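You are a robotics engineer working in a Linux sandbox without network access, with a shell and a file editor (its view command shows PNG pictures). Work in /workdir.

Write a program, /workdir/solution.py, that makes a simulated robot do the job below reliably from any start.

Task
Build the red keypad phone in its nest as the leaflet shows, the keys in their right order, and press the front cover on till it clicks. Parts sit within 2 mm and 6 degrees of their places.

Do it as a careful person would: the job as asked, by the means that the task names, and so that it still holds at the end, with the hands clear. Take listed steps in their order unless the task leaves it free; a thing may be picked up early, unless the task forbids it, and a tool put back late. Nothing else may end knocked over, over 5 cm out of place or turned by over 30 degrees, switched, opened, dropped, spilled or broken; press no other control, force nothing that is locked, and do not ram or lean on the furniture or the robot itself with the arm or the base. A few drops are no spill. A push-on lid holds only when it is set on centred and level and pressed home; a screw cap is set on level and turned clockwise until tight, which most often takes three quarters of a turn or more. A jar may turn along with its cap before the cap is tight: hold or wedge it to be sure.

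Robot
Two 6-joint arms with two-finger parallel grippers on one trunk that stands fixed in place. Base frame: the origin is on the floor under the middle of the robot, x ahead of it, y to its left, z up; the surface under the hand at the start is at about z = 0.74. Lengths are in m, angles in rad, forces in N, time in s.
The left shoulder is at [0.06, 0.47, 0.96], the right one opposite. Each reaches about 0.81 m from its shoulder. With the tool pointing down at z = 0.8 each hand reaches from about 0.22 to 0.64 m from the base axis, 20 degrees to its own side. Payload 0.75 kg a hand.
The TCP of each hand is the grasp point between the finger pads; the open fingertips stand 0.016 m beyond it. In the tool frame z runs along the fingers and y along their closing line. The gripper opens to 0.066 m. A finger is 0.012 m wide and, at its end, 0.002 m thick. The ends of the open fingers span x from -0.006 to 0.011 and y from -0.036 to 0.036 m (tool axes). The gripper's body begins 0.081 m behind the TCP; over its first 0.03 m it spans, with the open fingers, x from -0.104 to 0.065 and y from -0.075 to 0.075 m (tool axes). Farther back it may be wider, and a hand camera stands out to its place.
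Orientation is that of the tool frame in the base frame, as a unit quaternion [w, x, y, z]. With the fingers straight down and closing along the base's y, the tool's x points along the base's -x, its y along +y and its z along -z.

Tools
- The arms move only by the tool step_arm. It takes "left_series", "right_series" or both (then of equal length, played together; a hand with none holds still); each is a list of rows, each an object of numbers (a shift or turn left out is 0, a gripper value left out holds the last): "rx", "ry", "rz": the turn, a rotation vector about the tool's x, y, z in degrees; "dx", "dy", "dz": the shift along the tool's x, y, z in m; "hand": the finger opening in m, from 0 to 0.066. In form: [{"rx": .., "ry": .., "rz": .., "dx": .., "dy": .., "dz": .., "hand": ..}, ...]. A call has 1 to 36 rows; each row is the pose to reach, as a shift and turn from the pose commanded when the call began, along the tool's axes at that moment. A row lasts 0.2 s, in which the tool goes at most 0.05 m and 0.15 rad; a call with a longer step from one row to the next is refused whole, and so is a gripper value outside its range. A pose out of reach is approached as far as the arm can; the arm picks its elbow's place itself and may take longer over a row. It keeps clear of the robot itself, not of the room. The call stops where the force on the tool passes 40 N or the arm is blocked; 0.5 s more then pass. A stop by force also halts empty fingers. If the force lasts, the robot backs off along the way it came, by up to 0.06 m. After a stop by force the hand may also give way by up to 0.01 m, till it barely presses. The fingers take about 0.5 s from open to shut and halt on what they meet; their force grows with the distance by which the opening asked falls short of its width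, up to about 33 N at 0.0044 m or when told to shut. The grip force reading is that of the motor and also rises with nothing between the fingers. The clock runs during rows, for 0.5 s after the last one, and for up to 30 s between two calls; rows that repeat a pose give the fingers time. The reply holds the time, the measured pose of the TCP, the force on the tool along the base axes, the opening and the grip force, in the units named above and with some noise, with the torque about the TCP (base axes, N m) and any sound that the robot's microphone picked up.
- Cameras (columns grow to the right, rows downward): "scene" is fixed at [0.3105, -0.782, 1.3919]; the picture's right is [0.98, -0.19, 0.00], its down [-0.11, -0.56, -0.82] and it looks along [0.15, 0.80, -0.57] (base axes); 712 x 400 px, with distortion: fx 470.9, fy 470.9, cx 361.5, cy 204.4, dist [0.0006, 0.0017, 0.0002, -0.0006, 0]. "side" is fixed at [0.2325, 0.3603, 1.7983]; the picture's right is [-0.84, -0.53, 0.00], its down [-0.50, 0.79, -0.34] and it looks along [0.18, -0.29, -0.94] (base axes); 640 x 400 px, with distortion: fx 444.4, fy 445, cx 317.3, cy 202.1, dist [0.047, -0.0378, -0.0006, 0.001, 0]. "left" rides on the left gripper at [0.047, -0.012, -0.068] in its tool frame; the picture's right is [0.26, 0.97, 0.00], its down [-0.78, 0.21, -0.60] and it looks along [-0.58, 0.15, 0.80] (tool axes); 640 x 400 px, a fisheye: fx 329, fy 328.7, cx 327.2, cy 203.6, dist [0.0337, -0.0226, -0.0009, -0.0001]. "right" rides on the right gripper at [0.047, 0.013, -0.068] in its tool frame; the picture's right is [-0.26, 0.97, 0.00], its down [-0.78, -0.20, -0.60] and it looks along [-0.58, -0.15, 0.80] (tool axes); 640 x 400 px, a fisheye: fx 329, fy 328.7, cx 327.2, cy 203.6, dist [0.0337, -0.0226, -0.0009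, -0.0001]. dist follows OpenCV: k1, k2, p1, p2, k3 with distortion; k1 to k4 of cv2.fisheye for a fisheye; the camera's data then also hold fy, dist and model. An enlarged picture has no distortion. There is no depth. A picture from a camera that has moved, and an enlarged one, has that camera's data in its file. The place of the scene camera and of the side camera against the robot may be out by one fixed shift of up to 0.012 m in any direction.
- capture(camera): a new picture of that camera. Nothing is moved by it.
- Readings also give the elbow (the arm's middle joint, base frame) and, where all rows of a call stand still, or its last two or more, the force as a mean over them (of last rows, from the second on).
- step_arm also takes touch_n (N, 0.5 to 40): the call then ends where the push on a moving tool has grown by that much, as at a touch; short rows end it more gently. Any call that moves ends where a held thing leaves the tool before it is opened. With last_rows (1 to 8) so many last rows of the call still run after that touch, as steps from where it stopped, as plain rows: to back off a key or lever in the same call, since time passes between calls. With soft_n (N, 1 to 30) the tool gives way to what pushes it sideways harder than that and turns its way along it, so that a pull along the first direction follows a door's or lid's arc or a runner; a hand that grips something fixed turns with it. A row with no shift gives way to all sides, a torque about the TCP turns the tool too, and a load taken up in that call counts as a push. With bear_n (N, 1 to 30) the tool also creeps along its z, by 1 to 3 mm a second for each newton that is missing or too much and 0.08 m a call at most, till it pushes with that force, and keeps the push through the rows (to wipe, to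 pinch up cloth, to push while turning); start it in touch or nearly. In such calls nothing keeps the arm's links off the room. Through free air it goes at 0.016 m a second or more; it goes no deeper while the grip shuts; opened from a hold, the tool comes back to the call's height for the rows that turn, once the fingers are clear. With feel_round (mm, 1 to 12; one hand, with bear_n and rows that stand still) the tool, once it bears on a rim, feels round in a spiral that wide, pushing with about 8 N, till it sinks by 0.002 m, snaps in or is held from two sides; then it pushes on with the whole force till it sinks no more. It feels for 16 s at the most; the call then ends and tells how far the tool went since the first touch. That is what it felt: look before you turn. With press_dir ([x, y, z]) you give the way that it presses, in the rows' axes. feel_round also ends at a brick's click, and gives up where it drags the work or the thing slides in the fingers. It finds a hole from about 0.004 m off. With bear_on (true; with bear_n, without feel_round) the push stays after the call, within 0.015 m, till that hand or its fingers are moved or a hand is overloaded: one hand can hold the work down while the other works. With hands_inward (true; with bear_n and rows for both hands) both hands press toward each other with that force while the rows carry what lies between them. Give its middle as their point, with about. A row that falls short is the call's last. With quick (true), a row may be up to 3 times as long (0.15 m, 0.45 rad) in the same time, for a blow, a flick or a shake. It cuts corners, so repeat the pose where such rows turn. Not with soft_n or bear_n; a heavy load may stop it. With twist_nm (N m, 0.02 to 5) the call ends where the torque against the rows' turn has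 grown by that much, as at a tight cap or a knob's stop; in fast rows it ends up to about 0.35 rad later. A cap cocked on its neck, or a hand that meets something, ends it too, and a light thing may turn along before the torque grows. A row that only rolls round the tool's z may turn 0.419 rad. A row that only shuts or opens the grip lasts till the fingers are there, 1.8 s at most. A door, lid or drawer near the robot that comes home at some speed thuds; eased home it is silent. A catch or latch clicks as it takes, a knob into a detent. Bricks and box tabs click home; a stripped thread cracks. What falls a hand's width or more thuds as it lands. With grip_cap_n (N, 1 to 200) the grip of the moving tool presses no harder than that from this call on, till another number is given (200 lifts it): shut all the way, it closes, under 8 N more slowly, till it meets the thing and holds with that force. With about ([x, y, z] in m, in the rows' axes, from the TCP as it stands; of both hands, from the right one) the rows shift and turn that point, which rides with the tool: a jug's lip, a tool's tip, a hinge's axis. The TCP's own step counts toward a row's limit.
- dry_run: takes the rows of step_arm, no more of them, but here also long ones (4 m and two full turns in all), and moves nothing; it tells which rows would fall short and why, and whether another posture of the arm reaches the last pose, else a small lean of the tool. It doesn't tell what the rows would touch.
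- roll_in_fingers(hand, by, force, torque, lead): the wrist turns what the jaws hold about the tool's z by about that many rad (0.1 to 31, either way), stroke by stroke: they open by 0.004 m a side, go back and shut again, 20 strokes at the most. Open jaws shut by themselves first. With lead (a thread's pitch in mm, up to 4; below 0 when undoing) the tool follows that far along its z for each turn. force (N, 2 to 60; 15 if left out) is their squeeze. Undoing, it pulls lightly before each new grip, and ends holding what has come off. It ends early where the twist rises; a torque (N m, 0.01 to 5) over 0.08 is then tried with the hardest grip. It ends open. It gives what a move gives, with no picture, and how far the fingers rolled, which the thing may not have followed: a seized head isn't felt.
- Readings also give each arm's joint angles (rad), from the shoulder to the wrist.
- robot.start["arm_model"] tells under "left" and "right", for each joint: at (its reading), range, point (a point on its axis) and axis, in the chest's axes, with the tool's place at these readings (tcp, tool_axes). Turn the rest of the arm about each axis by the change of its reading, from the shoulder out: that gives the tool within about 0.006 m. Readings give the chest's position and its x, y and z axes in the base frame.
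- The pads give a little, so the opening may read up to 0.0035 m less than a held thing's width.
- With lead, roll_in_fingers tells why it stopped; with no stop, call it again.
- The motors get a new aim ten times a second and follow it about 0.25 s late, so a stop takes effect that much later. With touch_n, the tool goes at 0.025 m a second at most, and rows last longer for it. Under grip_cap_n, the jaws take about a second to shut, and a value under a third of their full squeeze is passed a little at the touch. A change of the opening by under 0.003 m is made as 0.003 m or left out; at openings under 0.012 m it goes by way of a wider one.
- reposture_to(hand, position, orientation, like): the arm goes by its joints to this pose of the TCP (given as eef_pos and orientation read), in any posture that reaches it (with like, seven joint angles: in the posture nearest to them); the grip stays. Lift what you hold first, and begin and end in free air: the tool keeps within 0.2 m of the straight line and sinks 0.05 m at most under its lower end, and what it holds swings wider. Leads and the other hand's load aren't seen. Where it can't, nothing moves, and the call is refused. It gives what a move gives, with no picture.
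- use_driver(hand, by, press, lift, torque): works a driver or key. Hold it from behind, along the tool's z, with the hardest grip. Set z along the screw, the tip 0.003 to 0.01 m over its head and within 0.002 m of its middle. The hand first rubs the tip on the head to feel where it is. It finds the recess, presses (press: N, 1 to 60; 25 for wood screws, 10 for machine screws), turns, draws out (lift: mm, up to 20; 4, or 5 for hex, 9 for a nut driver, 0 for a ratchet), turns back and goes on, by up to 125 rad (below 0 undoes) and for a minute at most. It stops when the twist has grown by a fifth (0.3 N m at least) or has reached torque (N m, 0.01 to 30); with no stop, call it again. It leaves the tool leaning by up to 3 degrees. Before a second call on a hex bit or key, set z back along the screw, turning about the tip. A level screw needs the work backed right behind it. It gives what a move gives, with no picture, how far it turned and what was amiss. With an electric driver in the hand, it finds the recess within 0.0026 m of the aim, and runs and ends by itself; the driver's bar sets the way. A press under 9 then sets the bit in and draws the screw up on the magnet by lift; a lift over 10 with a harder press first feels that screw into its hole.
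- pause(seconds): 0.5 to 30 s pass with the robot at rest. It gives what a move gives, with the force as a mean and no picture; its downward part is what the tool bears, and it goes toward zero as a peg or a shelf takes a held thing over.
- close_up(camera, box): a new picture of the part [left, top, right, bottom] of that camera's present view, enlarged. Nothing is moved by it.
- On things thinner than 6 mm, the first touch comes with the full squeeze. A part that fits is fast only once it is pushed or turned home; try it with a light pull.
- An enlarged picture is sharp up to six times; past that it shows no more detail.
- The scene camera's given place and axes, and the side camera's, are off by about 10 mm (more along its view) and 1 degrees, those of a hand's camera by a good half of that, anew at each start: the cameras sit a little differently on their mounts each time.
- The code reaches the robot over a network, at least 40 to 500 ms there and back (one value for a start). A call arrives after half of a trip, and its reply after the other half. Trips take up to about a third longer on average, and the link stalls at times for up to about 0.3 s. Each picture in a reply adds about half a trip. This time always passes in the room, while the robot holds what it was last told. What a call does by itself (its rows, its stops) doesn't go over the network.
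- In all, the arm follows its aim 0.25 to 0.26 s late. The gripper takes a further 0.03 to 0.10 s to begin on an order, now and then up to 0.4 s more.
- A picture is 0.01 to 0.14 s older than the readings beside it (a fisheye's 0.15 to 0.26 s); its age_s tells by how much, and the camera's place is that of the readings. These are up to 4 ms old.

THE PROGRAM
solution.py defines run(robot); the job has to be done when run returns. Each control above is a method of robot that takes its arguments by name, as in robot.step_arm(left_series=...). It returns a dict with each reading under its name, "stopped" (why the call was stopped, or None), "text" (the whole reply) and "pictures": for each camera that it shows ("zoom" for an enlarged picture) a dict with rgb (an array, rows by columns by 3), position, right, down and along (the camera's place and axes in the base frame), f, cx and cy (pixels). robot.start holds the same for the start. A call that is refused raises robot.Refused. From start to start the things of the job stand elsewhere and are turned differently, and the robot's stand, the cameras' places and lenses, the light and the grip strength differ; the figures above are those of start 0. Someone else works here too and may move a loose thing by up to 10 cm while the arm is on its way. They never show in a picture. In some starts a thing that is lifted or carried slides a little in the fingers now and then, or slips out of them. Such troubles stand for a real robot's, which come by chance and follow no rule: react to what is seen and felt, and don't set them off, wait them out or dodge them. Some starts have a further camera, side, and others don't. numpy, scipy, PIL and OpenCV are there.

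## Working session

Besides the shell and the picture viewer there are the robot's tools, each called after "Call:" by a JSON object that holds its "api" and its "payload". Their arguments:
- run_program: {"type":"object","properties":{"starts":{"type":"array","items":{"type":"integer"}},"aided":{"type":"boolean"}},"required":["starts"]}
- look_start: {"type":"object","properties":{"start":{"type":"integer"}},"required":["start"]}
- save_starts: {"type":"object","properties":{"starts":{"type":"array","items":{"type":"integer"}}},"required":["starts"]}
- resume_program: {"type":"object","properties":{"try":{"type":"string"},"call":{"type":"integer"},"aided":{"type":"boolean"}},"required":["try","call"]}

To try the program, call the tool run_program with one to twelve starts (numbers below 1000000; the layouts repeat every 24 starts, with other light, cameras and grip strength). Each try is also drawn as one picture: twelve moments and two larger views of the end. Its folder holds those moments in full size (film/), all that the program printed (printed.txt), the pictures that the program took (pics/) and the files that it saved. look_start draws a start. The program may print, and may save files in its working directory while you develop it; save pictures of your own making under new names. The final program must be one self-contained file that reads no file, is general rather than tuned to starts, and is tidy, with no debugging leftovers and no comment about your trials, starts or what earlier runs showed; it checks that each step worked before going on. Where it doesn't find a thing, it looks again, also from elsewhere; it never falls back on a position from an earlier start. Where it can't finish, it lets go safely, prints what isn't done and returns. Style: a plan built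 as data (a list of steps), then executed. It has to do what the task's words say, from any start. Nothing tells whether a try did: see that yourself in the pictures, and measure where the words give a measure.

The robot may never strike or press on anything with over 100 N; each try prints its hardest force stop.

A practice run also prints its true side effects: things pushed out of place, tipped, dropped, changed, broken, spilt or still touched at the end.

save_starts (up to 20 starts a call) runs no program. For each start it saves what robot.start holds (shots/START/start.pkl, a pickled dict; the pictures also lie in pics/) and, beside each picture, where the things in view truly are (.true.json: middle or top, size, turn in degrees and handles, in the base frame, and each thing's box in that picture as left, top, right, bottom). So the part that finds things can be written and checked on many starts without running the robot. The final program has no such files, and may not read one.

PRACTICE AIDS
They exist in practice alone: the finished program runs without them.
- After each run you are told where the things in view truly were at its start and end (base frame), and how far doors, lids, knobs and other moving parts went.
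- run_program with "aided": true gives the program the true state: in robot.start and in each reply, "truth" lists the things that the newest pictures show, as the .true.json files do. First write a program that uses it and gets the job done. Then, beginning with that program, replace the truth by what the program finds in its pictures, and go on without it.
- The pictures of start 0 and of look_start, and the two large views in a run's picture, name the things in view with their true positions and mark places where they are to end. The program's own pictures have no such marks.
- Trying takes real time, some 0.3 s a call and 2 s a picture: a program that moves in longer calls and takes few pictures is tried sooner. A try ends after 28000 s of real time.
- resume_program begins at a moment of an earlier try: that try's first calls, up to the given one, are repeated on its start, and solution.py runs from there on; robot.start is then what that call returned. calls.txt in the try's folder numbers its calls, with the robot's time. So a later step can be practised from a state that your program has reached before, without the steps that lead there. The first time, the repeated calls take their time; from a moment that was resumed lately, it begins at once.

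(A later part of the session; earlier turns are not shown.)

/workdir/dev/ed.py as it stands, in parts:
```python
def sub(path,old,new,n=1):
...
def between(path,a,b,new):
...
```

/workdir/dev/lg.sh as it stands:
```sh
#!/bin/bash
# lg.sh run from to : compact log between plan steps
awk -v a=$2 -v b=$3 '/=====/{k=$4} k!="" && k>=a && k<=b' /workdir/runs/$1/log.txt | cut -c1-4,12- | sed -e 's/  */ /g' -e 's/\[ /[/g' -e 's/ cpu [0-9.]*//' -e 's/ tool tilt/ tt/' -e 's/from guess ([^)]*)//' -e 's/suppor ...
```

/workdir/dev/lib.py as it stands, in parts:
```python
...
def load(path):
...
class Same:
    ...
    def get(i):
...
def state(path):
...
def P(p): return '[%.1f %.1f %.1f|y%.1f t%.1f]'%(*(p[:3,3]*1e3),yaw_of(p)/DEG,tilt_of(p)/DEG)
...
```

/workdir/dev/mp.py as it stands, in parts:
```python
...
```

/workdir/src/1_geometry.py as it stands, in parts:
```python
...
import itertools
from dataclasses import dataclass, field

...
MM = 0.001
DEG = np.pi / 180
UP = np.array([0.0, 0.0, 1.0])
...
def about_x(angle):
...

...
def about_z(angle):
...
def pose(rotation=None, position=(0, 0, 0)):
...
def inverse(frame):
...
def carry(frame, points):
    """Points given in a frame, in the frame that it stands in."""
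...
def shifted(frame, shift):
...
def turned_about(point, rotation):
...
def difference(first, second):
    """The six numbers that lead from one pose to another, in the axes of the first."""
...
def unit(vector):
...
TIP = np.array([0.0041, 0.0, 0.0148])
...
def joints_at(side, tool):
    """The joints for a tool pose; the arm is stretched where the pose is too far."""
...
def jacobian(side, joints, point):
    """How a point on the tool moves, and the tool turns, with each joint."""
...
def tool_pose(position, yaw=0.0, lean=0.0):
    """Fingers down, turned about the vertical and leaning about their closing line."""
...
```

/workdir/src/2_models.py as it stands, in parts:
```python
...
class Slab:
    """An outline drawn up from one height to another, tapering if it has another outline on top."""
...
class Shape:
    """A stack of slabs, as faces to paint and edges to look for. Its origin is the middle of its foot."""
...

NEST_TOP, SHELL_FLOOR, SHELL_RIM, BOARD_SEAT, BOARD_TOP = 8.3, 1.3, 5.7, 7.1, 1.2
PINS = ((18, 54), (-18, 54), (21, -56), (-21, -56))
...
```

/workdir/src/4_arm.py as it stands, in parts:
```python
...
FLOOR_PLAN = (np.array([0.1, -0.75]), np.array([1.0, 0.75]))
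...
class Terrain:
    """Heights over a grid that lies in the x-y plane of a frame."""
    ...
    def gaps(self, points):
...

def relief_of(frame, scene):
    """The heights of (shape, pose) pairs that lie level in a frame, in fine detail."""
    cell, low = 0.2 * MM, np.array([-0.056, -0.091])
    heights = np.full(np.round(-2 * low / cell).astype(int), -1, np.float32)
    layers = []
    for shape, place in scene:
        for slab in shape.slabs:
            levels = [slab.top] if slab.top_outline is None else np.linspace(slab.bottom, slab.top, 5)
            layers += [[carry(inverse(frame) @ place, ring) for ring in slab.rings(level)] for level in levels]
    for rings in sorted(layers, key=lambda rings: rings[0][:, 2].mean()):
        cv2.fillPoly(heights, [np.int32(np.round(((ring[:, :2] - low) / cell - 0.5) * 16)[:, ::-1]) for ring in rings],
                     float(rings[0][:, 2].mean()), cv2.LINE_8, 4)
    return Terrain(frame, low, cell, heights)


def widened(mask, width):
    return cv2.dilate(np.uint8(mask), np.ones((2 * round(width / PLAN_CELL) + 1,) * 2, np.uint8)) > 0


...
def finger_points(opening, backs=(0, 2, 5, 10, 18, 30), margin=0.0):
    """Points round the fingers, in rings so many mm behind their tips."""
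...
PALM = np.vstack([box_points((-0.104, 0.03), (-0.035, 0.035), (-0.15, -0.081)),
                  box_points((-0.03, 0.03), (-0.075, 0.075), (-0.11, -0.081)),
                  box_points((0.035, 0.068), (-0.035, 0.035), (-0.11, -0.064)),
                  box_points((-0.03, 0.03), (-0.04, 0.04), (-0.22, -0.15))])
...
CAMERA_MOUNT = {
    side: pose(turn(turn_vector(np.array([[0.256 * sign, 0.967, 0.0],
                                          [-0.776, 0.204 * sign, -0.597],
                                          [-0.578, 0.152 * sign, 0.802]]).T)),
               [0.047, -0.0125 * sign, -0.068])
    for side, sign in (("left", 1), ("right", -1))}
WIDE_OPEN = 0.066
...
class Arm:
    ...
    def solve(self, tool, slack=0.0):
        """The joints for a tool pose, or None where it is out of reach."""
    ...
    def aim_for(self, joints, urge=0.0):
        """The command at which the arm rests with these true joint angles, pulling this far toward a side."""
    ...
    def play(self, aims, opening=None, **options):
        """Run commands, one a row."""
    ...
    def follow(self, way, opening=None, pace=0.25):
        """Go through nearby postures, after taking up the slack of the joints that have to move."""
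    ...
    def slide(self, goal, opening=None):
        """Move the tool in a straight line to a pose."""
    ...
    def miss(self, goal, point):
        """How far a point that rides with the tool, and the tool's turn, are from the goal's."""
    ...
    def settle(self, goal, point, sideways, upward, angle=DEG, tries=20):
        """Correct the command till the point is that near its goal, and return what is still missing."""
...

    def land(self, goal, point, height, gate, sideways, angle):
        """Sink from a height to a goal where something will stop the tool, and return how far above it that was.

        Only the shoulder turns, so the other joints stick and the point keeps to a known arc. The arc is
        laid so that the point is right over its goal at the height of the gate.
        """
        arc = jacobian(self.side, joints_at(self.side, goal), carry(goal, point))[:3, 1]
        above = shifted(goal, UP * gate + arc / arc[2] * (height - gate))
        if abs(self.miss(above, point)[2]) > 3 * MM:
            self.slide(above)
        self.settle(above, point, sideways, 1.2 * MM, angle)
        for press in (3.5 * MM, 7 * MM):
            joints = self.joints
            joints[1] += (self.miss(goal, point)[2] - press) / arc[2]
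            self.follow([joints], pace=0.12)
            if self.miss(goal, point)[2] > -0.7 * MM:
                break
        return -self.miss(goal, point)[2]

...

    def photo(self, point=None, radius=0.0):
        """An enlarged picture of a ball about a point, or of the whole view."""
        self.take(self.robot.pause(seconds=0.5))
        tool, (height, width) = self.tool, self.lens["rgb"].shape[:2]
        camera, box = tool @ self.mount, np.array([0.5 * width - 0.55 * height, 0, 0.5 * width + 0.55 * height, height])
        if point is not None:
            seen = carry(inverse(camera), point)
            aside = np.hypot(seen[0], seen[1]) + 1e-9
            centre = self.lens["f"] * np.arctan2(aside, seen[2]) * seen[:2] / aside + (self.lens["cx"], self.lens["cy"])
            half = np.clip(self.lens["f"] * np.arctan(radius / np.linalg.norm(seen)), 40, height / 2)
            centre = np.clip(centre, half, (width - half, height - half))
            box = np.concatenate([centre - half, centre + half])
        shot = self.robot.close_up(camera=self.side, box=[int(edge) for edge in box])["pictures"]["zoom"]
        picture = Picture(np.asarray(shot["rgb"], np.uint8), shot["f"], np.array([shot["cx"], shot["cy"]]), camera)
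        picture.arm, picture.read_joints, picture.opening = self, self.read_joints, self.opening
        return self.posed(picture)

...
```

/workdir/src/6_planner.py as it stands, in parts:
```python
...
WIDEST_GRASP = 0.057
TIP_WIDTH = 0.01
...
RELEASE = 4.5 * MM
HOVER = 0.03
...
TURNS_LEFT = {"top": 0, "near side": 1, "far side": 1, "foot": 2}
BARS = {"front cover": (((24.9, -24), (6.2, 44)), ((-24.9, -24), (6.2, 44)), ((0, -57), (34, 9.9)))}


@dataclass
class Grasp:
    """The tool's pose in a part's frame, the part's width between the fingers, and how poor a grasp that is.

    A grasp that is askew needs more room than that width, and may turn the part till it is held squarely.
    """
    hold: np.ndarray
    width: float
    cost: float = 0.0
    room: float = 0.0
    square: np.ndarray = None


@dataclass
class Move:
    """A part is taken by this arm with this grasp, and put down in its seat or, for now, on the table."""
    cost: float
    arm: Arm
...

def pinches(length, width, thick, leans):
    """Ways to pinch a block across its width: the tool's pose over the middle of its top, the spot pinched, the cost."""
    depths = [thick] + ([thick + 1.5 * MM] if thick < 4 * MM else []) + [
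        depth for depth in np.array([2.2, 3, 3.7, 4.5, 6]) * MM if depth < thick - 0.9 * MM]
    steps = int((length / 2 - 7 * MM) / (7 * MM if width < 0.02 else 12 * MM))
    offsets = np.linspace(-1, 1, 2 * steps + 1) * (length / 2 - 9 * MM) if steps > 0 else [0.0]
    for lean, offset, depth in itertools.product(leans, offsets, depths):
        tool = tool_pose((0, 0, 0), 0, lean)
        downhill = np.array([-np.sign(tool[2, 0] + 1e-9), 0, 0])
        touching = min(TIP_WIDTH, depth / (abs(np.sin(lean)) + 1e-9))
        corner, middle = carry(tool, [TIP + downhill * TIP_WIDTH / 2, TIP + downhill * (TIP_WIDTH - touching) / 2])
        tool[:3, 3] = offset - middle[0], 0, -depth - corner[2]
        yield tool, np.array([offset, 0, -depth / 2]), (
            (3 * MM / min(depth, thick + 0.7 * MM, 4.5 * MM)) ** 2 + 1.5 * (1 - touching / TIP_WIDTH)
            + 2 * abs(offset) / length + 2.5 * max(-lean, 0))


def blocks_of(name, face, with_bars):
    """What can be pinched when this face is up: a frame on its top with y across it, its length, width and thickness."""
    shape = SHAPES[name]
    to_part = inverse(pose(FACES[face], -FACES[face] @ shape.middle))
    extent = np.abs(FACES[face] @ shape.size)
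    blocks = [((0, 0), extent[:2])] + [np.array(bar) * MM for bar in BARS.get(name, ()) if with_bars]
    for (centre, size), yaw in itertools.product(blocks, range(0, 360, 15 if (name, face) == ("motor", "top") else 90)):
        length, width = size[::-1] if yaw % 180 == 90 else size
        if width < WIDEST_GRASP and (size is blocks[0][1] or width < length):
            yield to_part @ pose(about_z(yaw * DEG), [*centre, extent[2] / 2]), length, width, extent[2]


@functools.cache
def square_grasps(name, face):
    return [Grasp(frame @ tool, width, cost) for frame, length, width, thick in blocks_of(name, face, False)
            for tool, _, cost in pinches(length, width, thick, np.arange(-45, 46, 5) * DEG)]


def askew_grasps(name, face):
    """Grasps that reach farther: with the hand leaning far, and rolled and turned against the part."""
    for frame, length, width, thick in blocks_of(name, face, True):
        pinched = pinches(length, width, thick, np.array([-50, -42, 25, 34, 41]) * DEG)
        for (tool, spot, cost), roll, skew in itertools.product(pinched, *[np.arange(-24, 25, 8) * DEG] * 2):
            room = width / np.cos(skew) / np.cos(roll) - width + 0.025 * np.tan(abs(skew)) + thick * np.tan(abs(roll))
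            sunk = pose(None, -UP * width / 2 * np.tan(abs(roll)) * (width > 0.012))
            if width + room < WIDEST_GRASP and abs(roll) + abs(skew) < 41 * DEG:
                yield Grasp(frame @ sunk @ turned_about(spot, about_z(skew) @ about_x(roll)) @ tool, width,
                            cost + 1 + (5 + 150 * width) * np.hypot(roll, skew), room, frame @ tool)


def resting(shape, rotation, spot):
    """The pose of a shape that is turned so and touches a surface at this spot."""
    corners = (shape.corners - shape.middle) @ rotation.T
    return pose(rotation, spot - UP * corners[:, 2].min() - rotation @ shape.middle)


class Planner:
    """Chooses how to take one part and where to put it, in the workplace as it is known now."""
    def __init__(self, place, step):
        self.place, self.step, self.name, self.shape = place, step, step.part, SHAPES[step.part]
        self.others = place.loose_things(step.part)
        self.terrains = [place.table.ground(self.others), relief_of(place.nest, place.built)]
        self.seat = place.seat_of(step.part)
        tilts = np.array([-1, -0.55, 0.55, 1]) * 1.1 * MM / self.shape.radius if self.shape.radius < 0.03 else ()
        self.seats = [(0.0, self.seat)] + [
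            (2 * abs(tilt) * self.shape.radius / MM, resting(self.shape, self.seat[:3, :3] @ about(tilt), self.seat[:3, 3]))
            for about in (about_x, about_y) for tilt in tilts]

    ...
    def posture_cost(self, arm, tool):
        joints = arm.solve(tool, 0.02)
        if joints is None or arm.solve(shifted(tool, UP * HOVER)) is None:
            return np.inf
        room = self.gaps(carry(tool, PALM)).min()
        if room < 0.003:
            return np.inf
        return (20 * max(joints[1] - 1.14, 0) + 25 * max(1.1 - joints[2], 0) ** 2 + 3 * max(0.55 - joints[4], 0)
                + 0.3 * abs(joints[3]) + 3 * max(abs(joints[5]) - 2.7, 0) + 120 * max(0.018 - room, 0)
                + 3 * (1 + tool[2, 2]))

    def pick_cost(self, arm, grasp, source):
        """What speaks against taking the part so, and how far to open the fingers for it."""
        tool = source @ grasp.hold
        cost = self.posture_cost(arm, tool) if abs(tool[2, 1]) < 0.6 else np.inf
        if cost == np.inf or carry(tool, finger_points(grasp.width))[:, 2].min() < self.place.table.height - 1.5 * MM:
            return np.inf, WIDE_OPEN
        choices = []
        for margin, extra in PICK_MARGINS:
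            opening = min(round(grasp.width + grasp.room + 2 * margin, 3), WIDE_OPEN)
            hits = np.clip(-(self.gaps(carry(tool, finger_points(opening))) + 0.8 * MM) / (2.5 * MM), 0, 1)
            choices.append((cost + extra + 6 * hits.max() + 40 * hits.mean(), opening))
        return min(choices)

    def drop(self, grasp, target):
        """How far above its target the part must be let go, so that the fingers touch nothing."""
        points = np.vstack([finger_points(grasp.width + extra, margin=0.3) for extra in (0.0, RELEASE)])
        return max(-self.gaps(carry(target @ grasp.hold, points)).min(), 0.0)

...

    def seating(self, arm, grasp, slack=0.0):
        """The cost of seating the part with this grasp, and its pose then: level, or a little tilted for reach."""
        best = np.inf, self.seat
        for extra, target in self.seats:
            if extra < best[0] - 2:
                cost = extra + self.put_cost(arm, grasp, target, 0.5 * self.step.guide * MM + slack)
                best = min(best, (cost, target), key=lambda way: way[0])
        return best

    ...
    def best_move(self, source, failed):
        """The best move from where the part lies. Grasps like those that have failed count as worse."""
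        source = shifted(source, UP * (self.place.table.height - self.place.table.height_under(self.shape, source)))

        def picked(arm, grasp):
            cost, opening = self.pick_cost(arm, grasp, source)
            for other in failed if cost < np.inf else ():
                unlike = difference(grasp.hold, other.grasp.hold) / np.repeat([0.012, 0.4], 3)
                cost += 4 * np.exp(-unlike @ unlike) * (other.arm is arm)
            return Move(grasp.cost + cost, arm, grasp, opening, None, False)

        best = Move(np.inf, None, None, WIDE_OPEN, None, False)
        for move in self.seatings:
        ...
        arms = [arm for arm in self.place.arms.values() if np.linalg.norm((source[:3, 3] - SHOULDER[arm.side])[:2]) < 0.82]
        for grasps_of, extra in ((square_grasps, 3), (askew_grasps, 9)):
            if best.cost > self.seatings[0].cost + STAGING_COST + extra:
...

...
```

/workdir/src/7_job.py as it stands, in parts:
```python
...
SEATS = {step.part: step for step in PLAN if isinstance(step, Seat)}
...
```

View /workdir/dev/v.png

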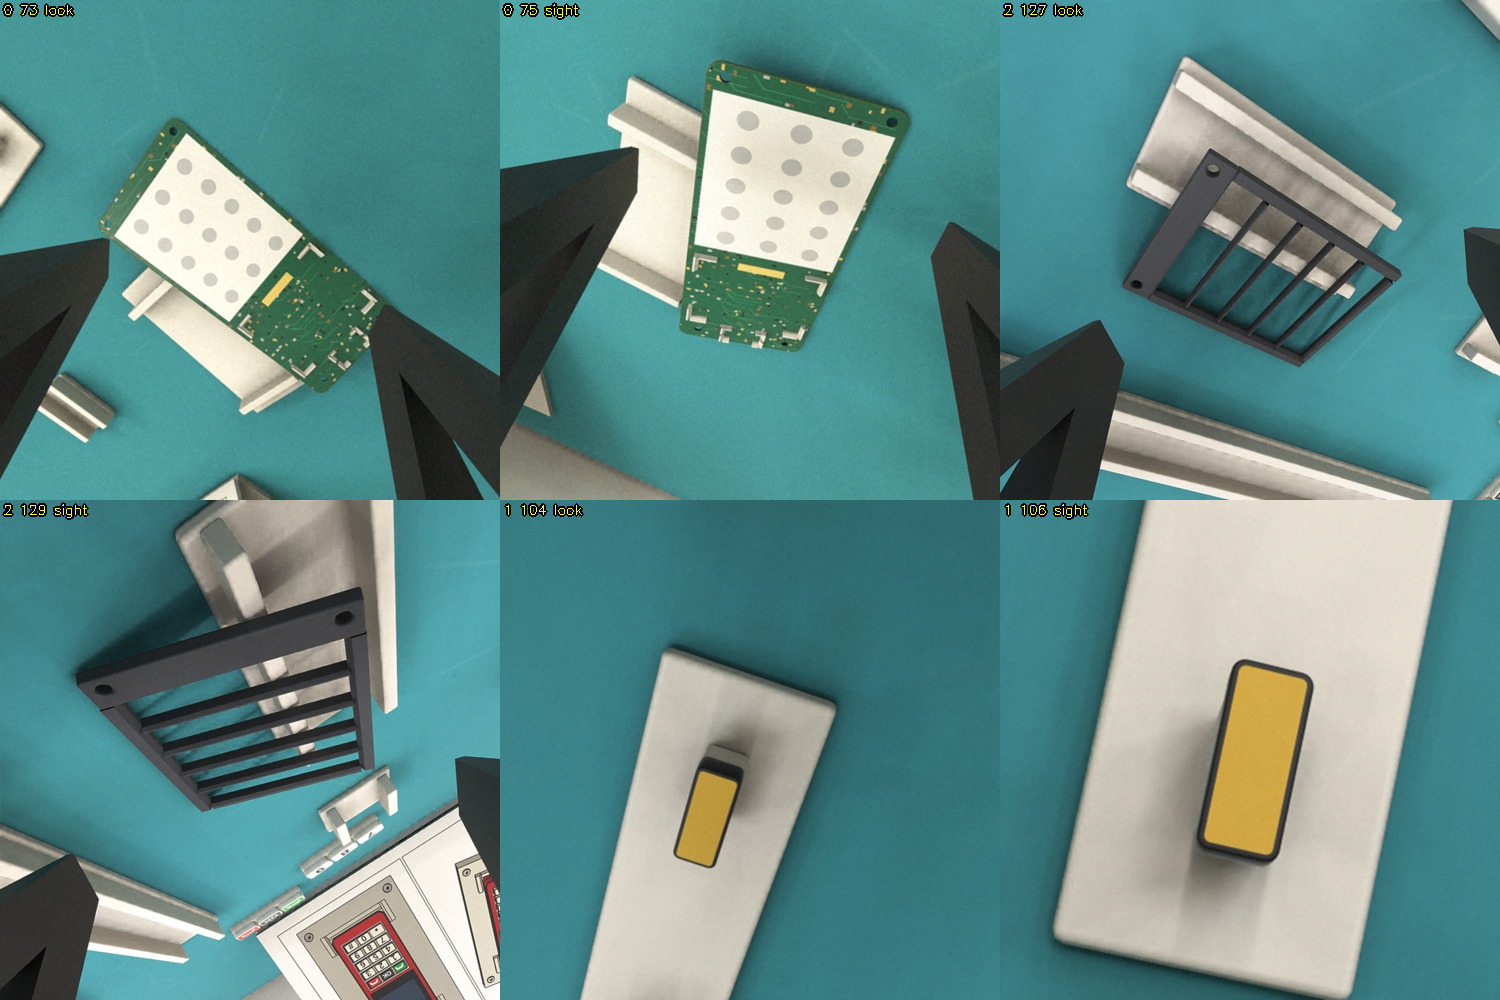

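```bash
cd /workdir/dev; export OMP_NUM_THREADS=1 OPENBLAS_NUM_THREADS=1; ./lg.sh 024_start6 9 9 | grep 'see\|plan\|land\|held' | cut -c1-150 | head -24; python mp.py 4 400 024_start6:166z,167z,169z,171z,175z,176z,178z,180z
```

```text
 810 plan l>seat c4.0 w41 o51 lean35 tip[0. 1.5 5.4] tt 35 [522.2 30.3 758.7|y-89.6 t0.0]
 815 see 167 [464.4 -63.8 739.9|y-119.8 t0.4] 0.81 d (-0.57 -0.67 0.05|0.1 -0.1 -0.1) T[464 -67 740|y-120 t0]
 828 see 168 [464.8 -63.5 767.6|y-118.7 t0.8] 0.80 d (-0.22 0.55 -0.53|0.2 0.5 0.8) T[464 -66 769|y-119 t0]
 828 as held l>seat c0.8 w41 o66 lean35 tip[0.2 1.3 7.2] tt 35 [522.2 30.3 758.7|y-89.6 t0.0] drop 0.0
 832 see 169 [519.7 30.7 767.8|y-89.1 t9.2] 0.63 d (-0.51 -1.06 3.66|-7.8 3.1 0.5) T[521 27 765|y-90 t1]
 846 land short -0.0 miss [-0.1 0.3 0. -0.1 -0.7 -0.3]
 851 see 171 [518.5 29.0 767.2|y-87.6 t16.5] 0.53 d (1.25 -3.68 8.57|-15.0 7.0 2.9) T[521 24 758|y-90 t4]
 860 plan l>seat c4.7 w41 o51 lean-35 tip[0. 1.5 5.4] tt 35 [522.2 30.3 758.7|y-89.6 t0.0]
 864 see 175 [521.0 27.2 759.6|y-90.0 t4.4] 0.62 d (-0.24 -0.47 -0.49|-0.3 -0.0 -0.1) T[521 24 758|y-90 t4]
 895 land short -0.3 miss [-1.2 2.4 0.3 -0.3 -0.5 -0. ]
 903 plan l>seat c6.5 w41 o51 lean25 tip[0. 0.6 4.6] tt 25 [522.2 30.3 758.7|y-89.6 t0.0]
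 906 see 179 [309.9 77.8 739.9|y91.9 t0.4] 0.77 d (-0.02 0.18 0.08|0.0 -0.0 0.1) T[310 75 740|y91 t0]
 916 see 180 [309.9 77.5 767.6|y91.8 t0.5] 0.84 d (0.24 -0.19 0.48|-0.5 -0.6 -0.1) T[310 75 768|y92 t0]
 916 as held l>seat c3.1 w41 o66 lean25 tip[-0.2 0.6 4.2] tt 25 [522.2 30.3 758.7|y-89.6 t0.0] drop 0.7
 921 see 181 [519.7 30.6 764.8|y-89.5 t12.4] 0.66 d (-1.35 -1.62 -2.52|-11.4 4.7 0.4) T[521 27 765|y-90 t0]
 933 land short -0.6 miss [-0.2 0.7 0.6 -0.6 -0.4 0.3]
 938 see 183 [521.6 28.8 759.4|y-88.9 t3.9] 0.76 d (1.40 -0.60 0.76|0.1 -3.9 0.7) T[521 26 758|y-89 t4]
 947 plan l>seat c8.7 w41 o51 lean-30 tip[0. 1.1 5. ] tt 30 [522.2 30.3 758.7|y-89.6 t0.0]
 951 see 187 [521.0 28.9 759.8|y-88.7 t4.0] 0.63 d (-0.08 -0.31 -0.14|-0.1 -0.2 0.1) T[521 26 758|y-89 t4]
 980 land short -0.1 miss [-1.6 3.6 0.1 -0.4 -0. -0.4]Traceback (most recent call last):
  File "/workdir/dev/mp.py", line 9, in <module>
    c=p.pixels(carry(sc[0][1],sc[0][0].middle)); r=int(p.scale_at(sc[0][1][:3,3])*(sc[0][0].radius*1.1+0.006)); z=size/2/r
                     ~~^^^
IndexError: list index out of range
```

```bash
cd /workdir/dev; export OMP_NUM_THREADS=1 OPENBLAS_NUM_THREADS=1; python mp.py 3 500 024_start6:168,169,171,-169,181,183
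```

```text
(no output)
```

View /workdir/dev/v.png

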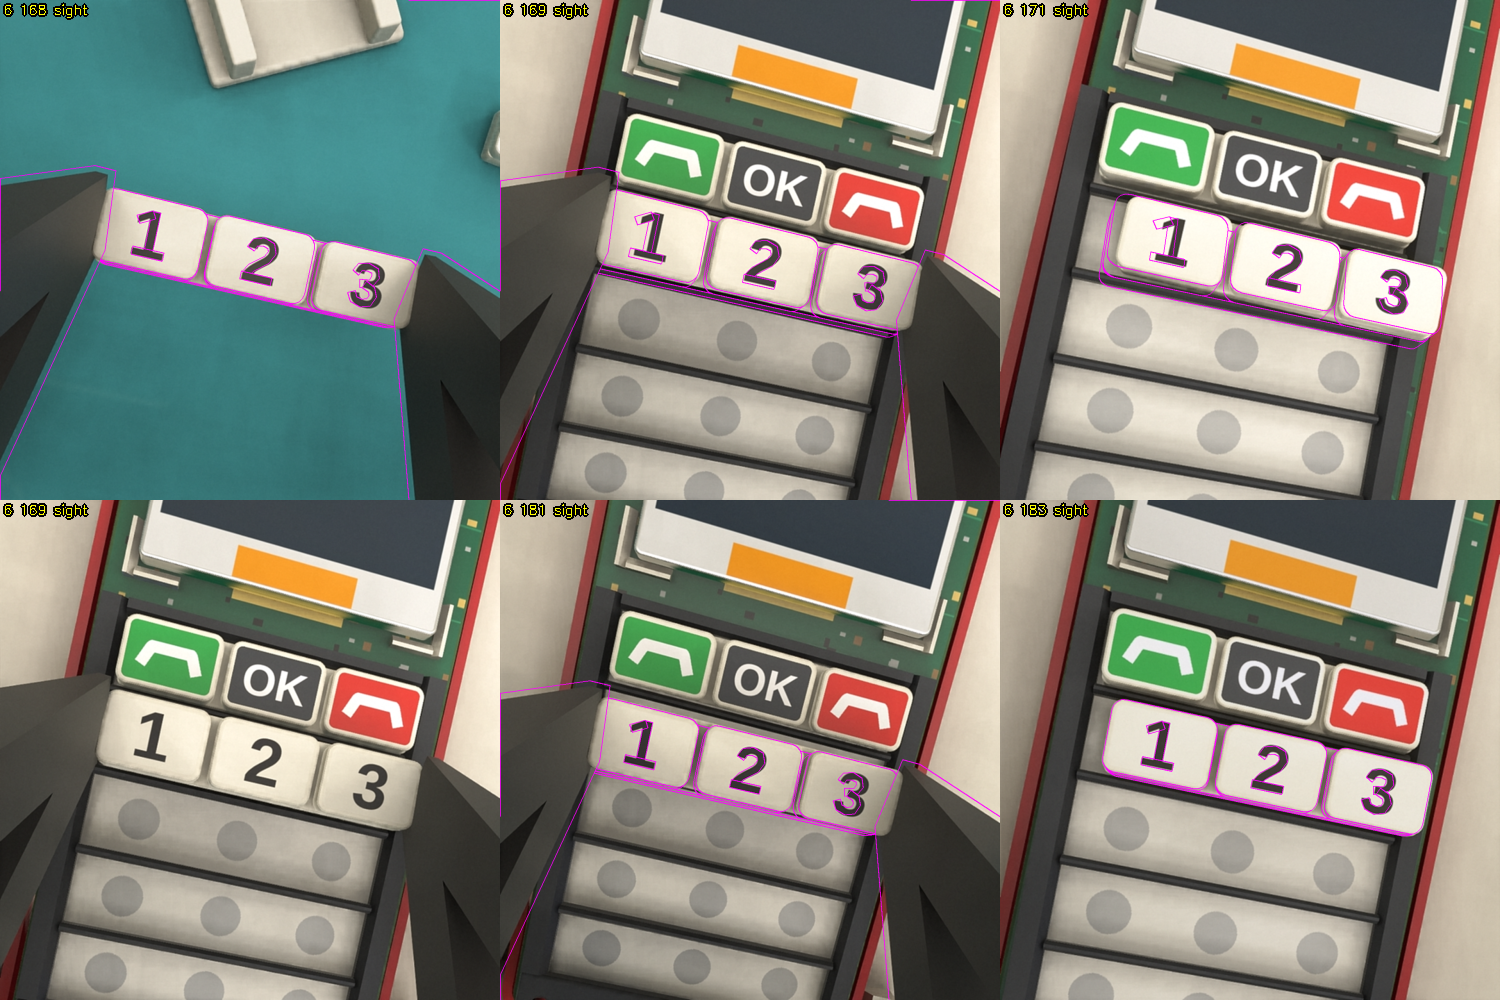

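```bash
cd /workdir/dev; export OMP_NUM_THREADS=1 OPENBLAS_NUM_THREADS=1; sed -n '/kinematics/,$p' ../src/1_geometry.py | head -75; cat > a3.py <<'E'
from lib import *
import collections
w=state('024_start1/state_6.pkl'); name='display'
S=pickle.load(open('../runs/024_start1/seen.pkl','rb')); src=[q for j,n,q in S if n==name][-1]
pl=Planner(w,SEATS[name]); print(P(src),'normal',src[:3,2],'leaflet foot',FLOOR_PLAN[0][0]+np.argmax(w.table.leaflet[:,750-83]>0)*1e-3)
for gs in (square_grasps,askew_grasps):
      for arm in w.arms.values():
        C=collections.Counter(); best=[]
        for g in gs(name,'top'):
            tool=src@g.hold
            if abs(tool[2,1])>=0.6: C['roll']+=1
            elif arm.solve(tool,0.02) is None: C['reach']+=1
            elif arm.solve(shifted(tool,UP*HOVER)) is None: C['hover']+=1
            elif pl.gaps(carry(tool,PALM)).min()<0.003: C['palm']+=1; best.append(pl.gaps(carry(tool,PALM)).min())
            elif carry(tool, finger_points(g.width))[:, 2].min() < w.table.height - 1.5 * MM: C['table']+=1
            else: C['ok']+=1; C['best']=min(C.get('best',1e9),g.cost+pl.pick_cost(arm,g,src)[0])
        print('  ',gs.__name__,arm.side,dict(C),max(best,default=0)*1e3)
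E
python a3.py; python mp.py 2 500 024_start1:-$(python -c "
import pickle;print(len(pickle.load(open('/workdir/runs/024_start1/meta.pkl','rb')))-1)"),-$(python -c "
import pickle;print(len(pickle.load(open('/workdir/runs/024_start1/meta.pkl','rb')))-2)")
```

```text
# ---------------------------------------------------------------- kinematics

SHOULDER = {"left": np.array([0.06, 0.47, 0.96]), "right": np.array([0.06, -0.47, 0.96])}
UPPER_ARM = np.array([0.06, 0.0, 0.3])
FOREARM = 0.3
HAND = 0.2
JOINT_MIN = np.array([-3.0, -1.8, 0.45, -2.6, 0.25, -2.95])
JOINT_MAX = np.array([3.0, 1.235, 3.0, 2.6, 2.0, 2.95])
FINGERS_DOWN = np.diag([-1.0, 1.0, -1.0])
TIP = np.array([0.0041, 0.0, 0.0148])


def chain(side, joints):
    """The tool's pose, with the axes of the six joints and a point on each."""
    waist = about_z(joints[0])
    upper = waist @ about_y(joints[1])
    fore = upper @ about_y(joints[2])
    rolled = fore @ about_z(joints[3])
    hand = rolled @ about_y(joints[4]) @ about_z(joints[5])
    shoulder = SHOULDER[side]
    elbow = shoulder + upper @ UPPER_ARM
    wrist = elbow + fore[:, 2] * FOREARM
    axes = np.array([UP, upper[:, 1], fore[:, 1], fore[:, 2], rolled[:, 1], hand[:, 2]])
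    points = np.array([shoulder, shoulder, elbow, wrist, wrist, wrist])
    return pose(hand, wrist + hand[:, 2] * HAND), axes, points


def tool_at(side, joints):
    return chain(side, joints)[0]


def joints_at(side, tool):
    """The joints for a tool pose; the arm is stretched where the pose is too far."""
    wrist = tool[:3, 3] - HAND * tool[:3, 2] - SHOULDER[side]
    upper, crank = np.linalg.norm(UPPER_ARM), np.arctan2(UPPER_ARM[0], UPPER_ARM[2])
    bend = np.arccos(np.clip((wrist @ wrist - upper ** 2 - FOREARM ** 2) / (2 * upper * FOREARM), -1, 1))
    waist = np.arctan2(wrist[1], wrist[0])
    slope = np.arctan2(np.hypot(wrist[0], wrist[1]), wrist[2])
    lift = slope - np.arctan2(FOREARM * np.sin(bend), upper + FOREARM * np.cos(bend)) - crank
    rest = (about_z(waist) @ about_y(lift + bend + crank)).T @ tool[:3, :3]
    return np.array([waist, lift, bend + crank, np.arctan2(rest[1, 2], rest[0, 2]),
                     np.arccos(np.clip(rest[2, 2], -1, 1)), np.arctan2(rest[2, 1], -rest[2, 0])])


def in_range(joints, slack=0.0):
    return bool((joints > JOINT_MIN + slack).all() and (joints < JOINT_MAX - slack).all())


def jacobian(side, joints, point):
    """How a point on the tool moves, and the tool turns, with each joint."""
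    _, axes, points = chain(side, joints)
    return np.hstack([np.cross(axes, point - points), axes]).T


def tool_pose(position, yaw=0.0, lean=0.0):
    """Fingers down, turned about the vertical and leaning about their closing line."""
    return pose(about_z(yaw) @ FINGERS_DOWN @ about_y(lean), position)

[664.9 -80.0 751.7|y-65.2 t22.7] normal [0.35 0.16 0.92] leaflet foot 0.728
   square_grasps right {'reach': 456} 0.0
   square_grasps left {'reach': 456} 0.0
   askew_grasps right {'roll': 900, 'reach': 4200} 0.0
   askew_grasps left {'roll': 900, 'reach': 4200} 0.0
```

View /workdir/dev/v.png

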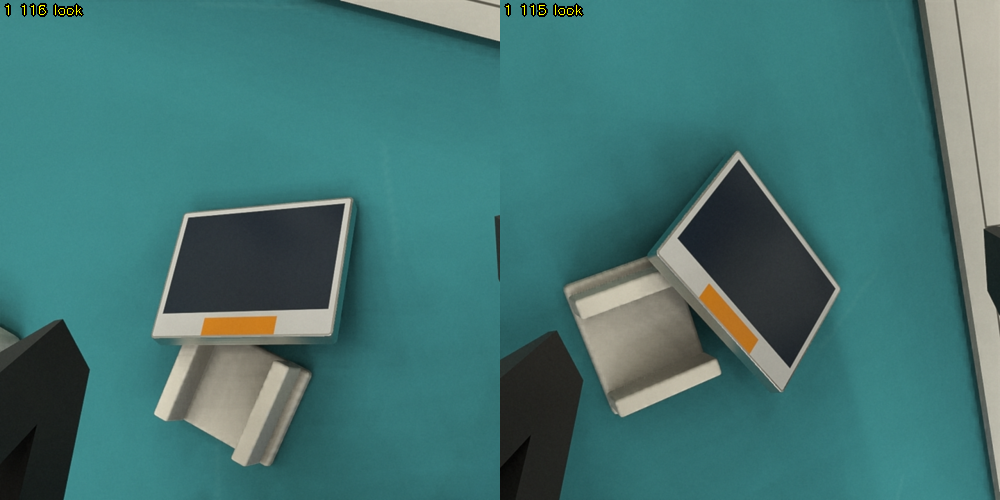

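```bash
cd /workdir/dev; export OMP_NUM_THREADS=1 OPENBLAS_NUM_THREADS=1; cp -r ../src /tmp/src_024; cat ed.py; cat > e.py <<'E'
from ed import *
# ---- models
sub('2','''NEST_TOP, SHELL_FLOOR''','''def assembled(frame, things):
    """One shape, in a frame, of (shape, pose) pairs that lie level in it."""
    slabs = []
    for shape, place in things:
        local = inverse(frame) @ place
        height = round(local[2, 3] / MM, 2)

        def moved(outline):
            return None if outline is None else outline @ local[:2, :2].T + local[:2, 3] / MM

        slabs += [Slab(slab.colour, round(slab.bottom + height, 2), round(slab.top + height, 2), moved(slab.outline),
                       tuple(map(moved, slab.holes)), moved(slab.top_outline), slab.shade, slab.trust)
                  for slab in shape.slabs]
    return Shape(things[0][0].size / MM, slabs)


NEST_TOP, SHELL_FLOOR''')
# ---- arm
between('4','def relief_of','def widened','''def relief_of(shape, place):
    """The heights of a shape that lies level, in fine detail."""
    cell, low = 0.2 * MM, np.array([-0.056, -0.091])
    heights = np.full(np.round(-2 * low / cell).astype(int), -1, np.float32)
    layers = [slab.rings(level) for slab in shape.slabs
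              for level in ([slab.top] if slab.top_outline is None else np.linspace(slab.bottom, slab.top, 5))]
    for rings in sorted(layers, key=lambda rings: rings[0][0, 2]):
        cv2.fillPoly(heights, [np.int32(np.round(((ring[:, :2] - low) / cell - 0.5) * 16)[:, ::-1]) for ring in rings],
                     float(rings[0][0, 2]), cv2.LINE_8, 4)
    return Terrain(place, low, cell, heights)


''')
between('4','    def land(self','    def photo','''    def swing(self, point, rise):
        """Raise or lower a point that rides with the tool by the shoulder alone; the other joints stick meanwhile."""
        joints = self.joints
        joints[1] += rise / jacobian(self.side, joints, carry(self.tool, point))[2, 1]
        self.follow([joints], pace=0.12)

    def land(self, goal, point, height, gate, sideways, angle):
        """Sink from a height to a goal where something will stop the tool, and return how far above it that was.

        The point keeps to the shoulder's arc, which is laid to pass right over the goal at the height of the gate.
        """
        arc = jacobian(self.side, joints_at(self.side, goal), carry(goal, point))[:3, 1]
        above = shifted(goal, UP * gate + arc / arc[2] * (height - gate))
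        if abs(self.miss(above, point)[2]) > 3 * MM:
            self.slide(above)
        self.settle(above, point, sideways, 1.2 * MM, angle)
        for press in (3.5 * MM, 7 * MM):
            self.swing(point, self.miss(goal, point)[2] - press)
            if self.miss(goal, point)[2] > -0.7 * MM:
                break
        return -self.miss(goal, point)[2]

    def relax(self):
        """Stop pressing, without moving."""
        self.play([self.aim_for(self.joints, np.array([0, -0.3 * DEG, 0, 0, 0, 0]))] * 2)

    def grip(self, opening, **options):
        """Work the fingers while the arm's command stays as it is."""
        self.play([self.aim] * 2, opening, **options)

''')
# ---- planner
between('6','@dataclass\nclass Grasp','@dataclass\nclass Move','''@dataclass
class Grasp:
    """The tool's pose in a part's frame, the part's width between the fingers, and how poor a grasp that is.

    The fingers reach so deep down the part's sides, which are so thick. A grasp that is askew needs
    more room than its width, and may turn the part till it is held squarely.
    """
    hold: np.ndarray
    width: float
    cost: float = 0.0
    depth: float = 0.0
    thick: float = 0.0
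    room: float = 0.0
    square: np.ndarray = None


''')
between('6','def pinches','def blocks_of','''def shallowness(depth):
    return (3 * MM / np.clip(depth, 0.3 * MM, 4.5 * MM)) ** 2 + 40 * max(1.1 - depth / MM, 0)


def pinches(length, width, thick, leans):
    """Ways to pinch a block across its width, in a frame on the middle of its top: the grasp and the spot pinched."""
    depths = [thick] + ([thick + 1.5 * MM] if thick < 4 * MM else []) + [
        depth for depth in np.array([2.2, 3, 3.7, 4.5, 6]) * MM if depth < thick - 0.9 * MM]
    farthest = length / 2 - 8 * MM
    steps = round(farthest / (7 * MM if width < 0.02 else 12 * MM))
    offsets = np.linspace(-farthest, farthest, 2 * steps + 1) if steps > 0 else [0.0]
    for lean, offset, depth in itertools.product(leans, offsets, depths):
        tool = tool_pose((0, 0, 0), 0, lean)
        downhill = np.array([-np.sign(tool[2, 0] + 1e-9), 0, 0])
        touching = min(TIP_WIDTH, depth / (abs(np.sin(lean)) + 1e-9))
        corner, middle = carry(tool, [TIP + downhill * TIP_WIDTH / 2, TIP + downhill * (TIP_WIDTH - touching) / 2])
        tool[:3, 3] = offset - middle[0], 0, -depth - corner[2]
        cost = shallowness(min(depth, thick + 0.7 * MM)) + 1.5 * (1 - touching / TIP_WIDTH) + 3 * abs(offset) / length
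        yield Grasp(tool, width, cost, depth, thick), np.array([offset, 0, -depth / 2])


''')
between('6','@functools.cache\ndef square_grasps','def resting','''@functools.cache
def square_grasps(name, face):
    return [replace(grasp, hold=frame @ grasp.hold) for frame, *block in blocks_of(name, face, False)
            for grasp, _ in pinches(*block, np.arange(-45, 46, 5) * DEG)]


def askew_grasps(name, face, source):
    """Grasps with the hand rolled and turned against the part: level with the table, or leaning far for reach."""
    for frame, length, width, thick in blocks_of(name, face, True):
        up = (source @ frame)[2, :3]
        pitch, bank = np.arctan2(up[0], up[2]), np.arctan2(-up[1], up[2])
        twists = list(itertools.product(np.arange(-24, 25, 8) * DEG, repeat=2))
        for leans, turns in (((-20, 0, 14, 28), [(bank, 0.0)]), ((-50, -42, 25, 34, 41), twists)):
            pinched = pinches(length, width, thick, np.array(leans) * DEG + pitch)
            for (grasp, spot), (roll, skew) in itertools.product(pinched, turns):
                across = width * np.cos(roll)
                room = width / np.cos(skew) - across + 0.025 * np.tan(abs(skew)) + thick * np.tan(abs(roll))
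                sunk = pose(None, -UP * width / 2 * np.sin(abs(roll)) * (width > 0.012))
                if across + room < WIDEST_GRASP and abs(roll) + abs(skew) < 41 * DEG:
                    yield Grasp(frame @ turned_about(spot, about_z(skew) @ about_x(roll)) @ sunk @ grasp.hold, across,
                                grasp.cost + 1 + (5 + 150 * width) * np.hypot(roll, skew), grasp.depth, thick, room,
                                frame @ grasp.hold)


''')
sub('6','relief_of(place.nest, place.built)','relief_of(place.phone, place.nest)')
sub('6','''+ 3 * (1 + tool[2, 2]))''','''+ 3 * (1 + tool[2, 2]) + 5 * (1 + tool[2, :3] @ GAZE) ** 2)''')
sub('6','BARS = {','GAZE = unit(TIP - CAMERA_MOUNT["left"][:3, 3] * (1, 0, 1))\nBARS = {')
between('6','    def pick_cost','        choices = []','''    def pick_cost(self, arm, grasp, source):
        """What speaks against taking the part so, and how far to open the fingers for it."""
        tool, table = source @ grasp.hold, self.place.table.height
        cost = self.posture_cost(arm, tool) if abs(tool[2, 1]) < 0.6 else np.inf
        if cost == np.inf:
            return np.inf, WIDE_OPEN
        tips, foot = carry(tool, finger_points(grasp.width))[:, 2].min(), carry(source, self.shape.corners)[:, 2].min()
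        if tips < table - 1.5 * MM:
            return np.inf, WIDE_OPEN
        depth = min(grasp.depth, grasp.thick + 0.7 * MM)
        cost += shallowness(min(depth, grasp.depth - max(table - tips, 0))) - shallowness(depth)
        if foot > table + 2.5 * MM and self.shape.radius < 0.02:
            cost += 5 * max(foot + 1.1 * MM - tips, 0) / MM
''')
between('6','    def drop(self','    def seating(','''    def finger_room(self, grasp, target):
        """The least gap under the fingers as they put the part down; below 0 if it has to be let go so much higher."""
        points = np.vstack([finger_points(grasp.width + extra, margin=0.3) for extra in (0.0, RELEASE)])
        return self.gaps(carry(target @ grasp.hold, points)).min()

    def drop(self, grasp, target):
        return max(-self.finger_room(grasp, target), 0.0)

    def put_cost(self, arm, grasp, target, most_drop):
        cost = self.posture_cost(arm, target @ grasp.hold)
        room = self.finger_room(grasp, target) if cost < np.inf else 0.0
        return cost + 1.5 * max(0.6 - room / MM, 0) if room >= -most_drop else np.inf

''')
sub('6','''                cost = extra + self.put_cost(arm, grasp, target, 0.5 * self.step.guide * MM + slack)
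''','''                cost = (extra + self.put_cost(arm, grasp, target, 0.5 * self.step.guide * MM + slack)
                        + 8 * (1 + (target @ grasp.hold)[2, :3] @ GAZE) ** 2)
''')
sub('6','''            for other in failed if cost < np.inf else ():
                unlike = difference(grasp.hold, other.grasp.hold) / np.repeat([0.012, 0.4], 3)
                cost += 4 * np.exp(-unlike @ unlike) * (other.arm is arm)''','''            for other, blame in failed if cost < np.inf else ():
                unlike = difference(grasp.hold, other) / np.repeat([0.012, 0.4], 3)
                cost += blame * np.exp(-unlike @ unlike)''')
sub('6','''Grasps like those that have failed count as worse."""''','''Grasps like the (hold, blame) pairs that failed count as worse."""''')
sub('6','''        for grasps_of, extra in ((square_grasps, 3), (askew_grasps, 9)):''','''        for grasps_of, extra in ((square_grasps, 3), (functools.partial(askew_grasps, source=source), 9)):''')
sub('1','from dataclasses import dataclass','from dataclasses import dataclass, replace')
E
python e.py; head -32 ../src/1_geometry.py
```

```text
def sub(path,old,new,n=1):
    path='/workdir/src/'+[f for f in __import__('os').listdir('/workdir/src') if f.startswith(str(path))][0]
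    s=open(path).read(); assert s.count(old)>=1,(path,old); open(path,'w').write(s.replace(old,new) if n==0 else s.replace(old,new,n))
def between(path,a,b,new):
    path='/workdir/src/'+[f for f in __import__('os').listdir('/workdir/src') if f.startswith(str(path))][0]
    s=open(path).read(); i=s.index(a); j=s.index(b,i) if b else len(s); open(path,'w').write(s[:i]+new+s[j:])
"""Build the red keypad phone in its nest.

The hand cameras are calibrated against the fingers and the nest, the parts are found by
fitting their shapes to pictures, and each is carried to its seat and checked there.
Poses are 4 x 4 matrices in the base frame; lengths are in m unless they are marked mm.
"""
import functools
import itertools
from dataclasses import dataclass, replace, field

import cv2
import numpy as np
from scipy.optimize import least_squares
from scipy.spatial.transform import Rotation

cv2.setNumThreads(1)

MM = 0.001
DEG = np.pi / 180
UP = np.array([0.0, 0.0, 1.0])


class Trouble(Exception):
    """Something did not go as it should."""


class Stopped(Trouble):
    """The robot ended a move early."""


class Lost(Trouble):
    """A part is not where it was expected."""
```

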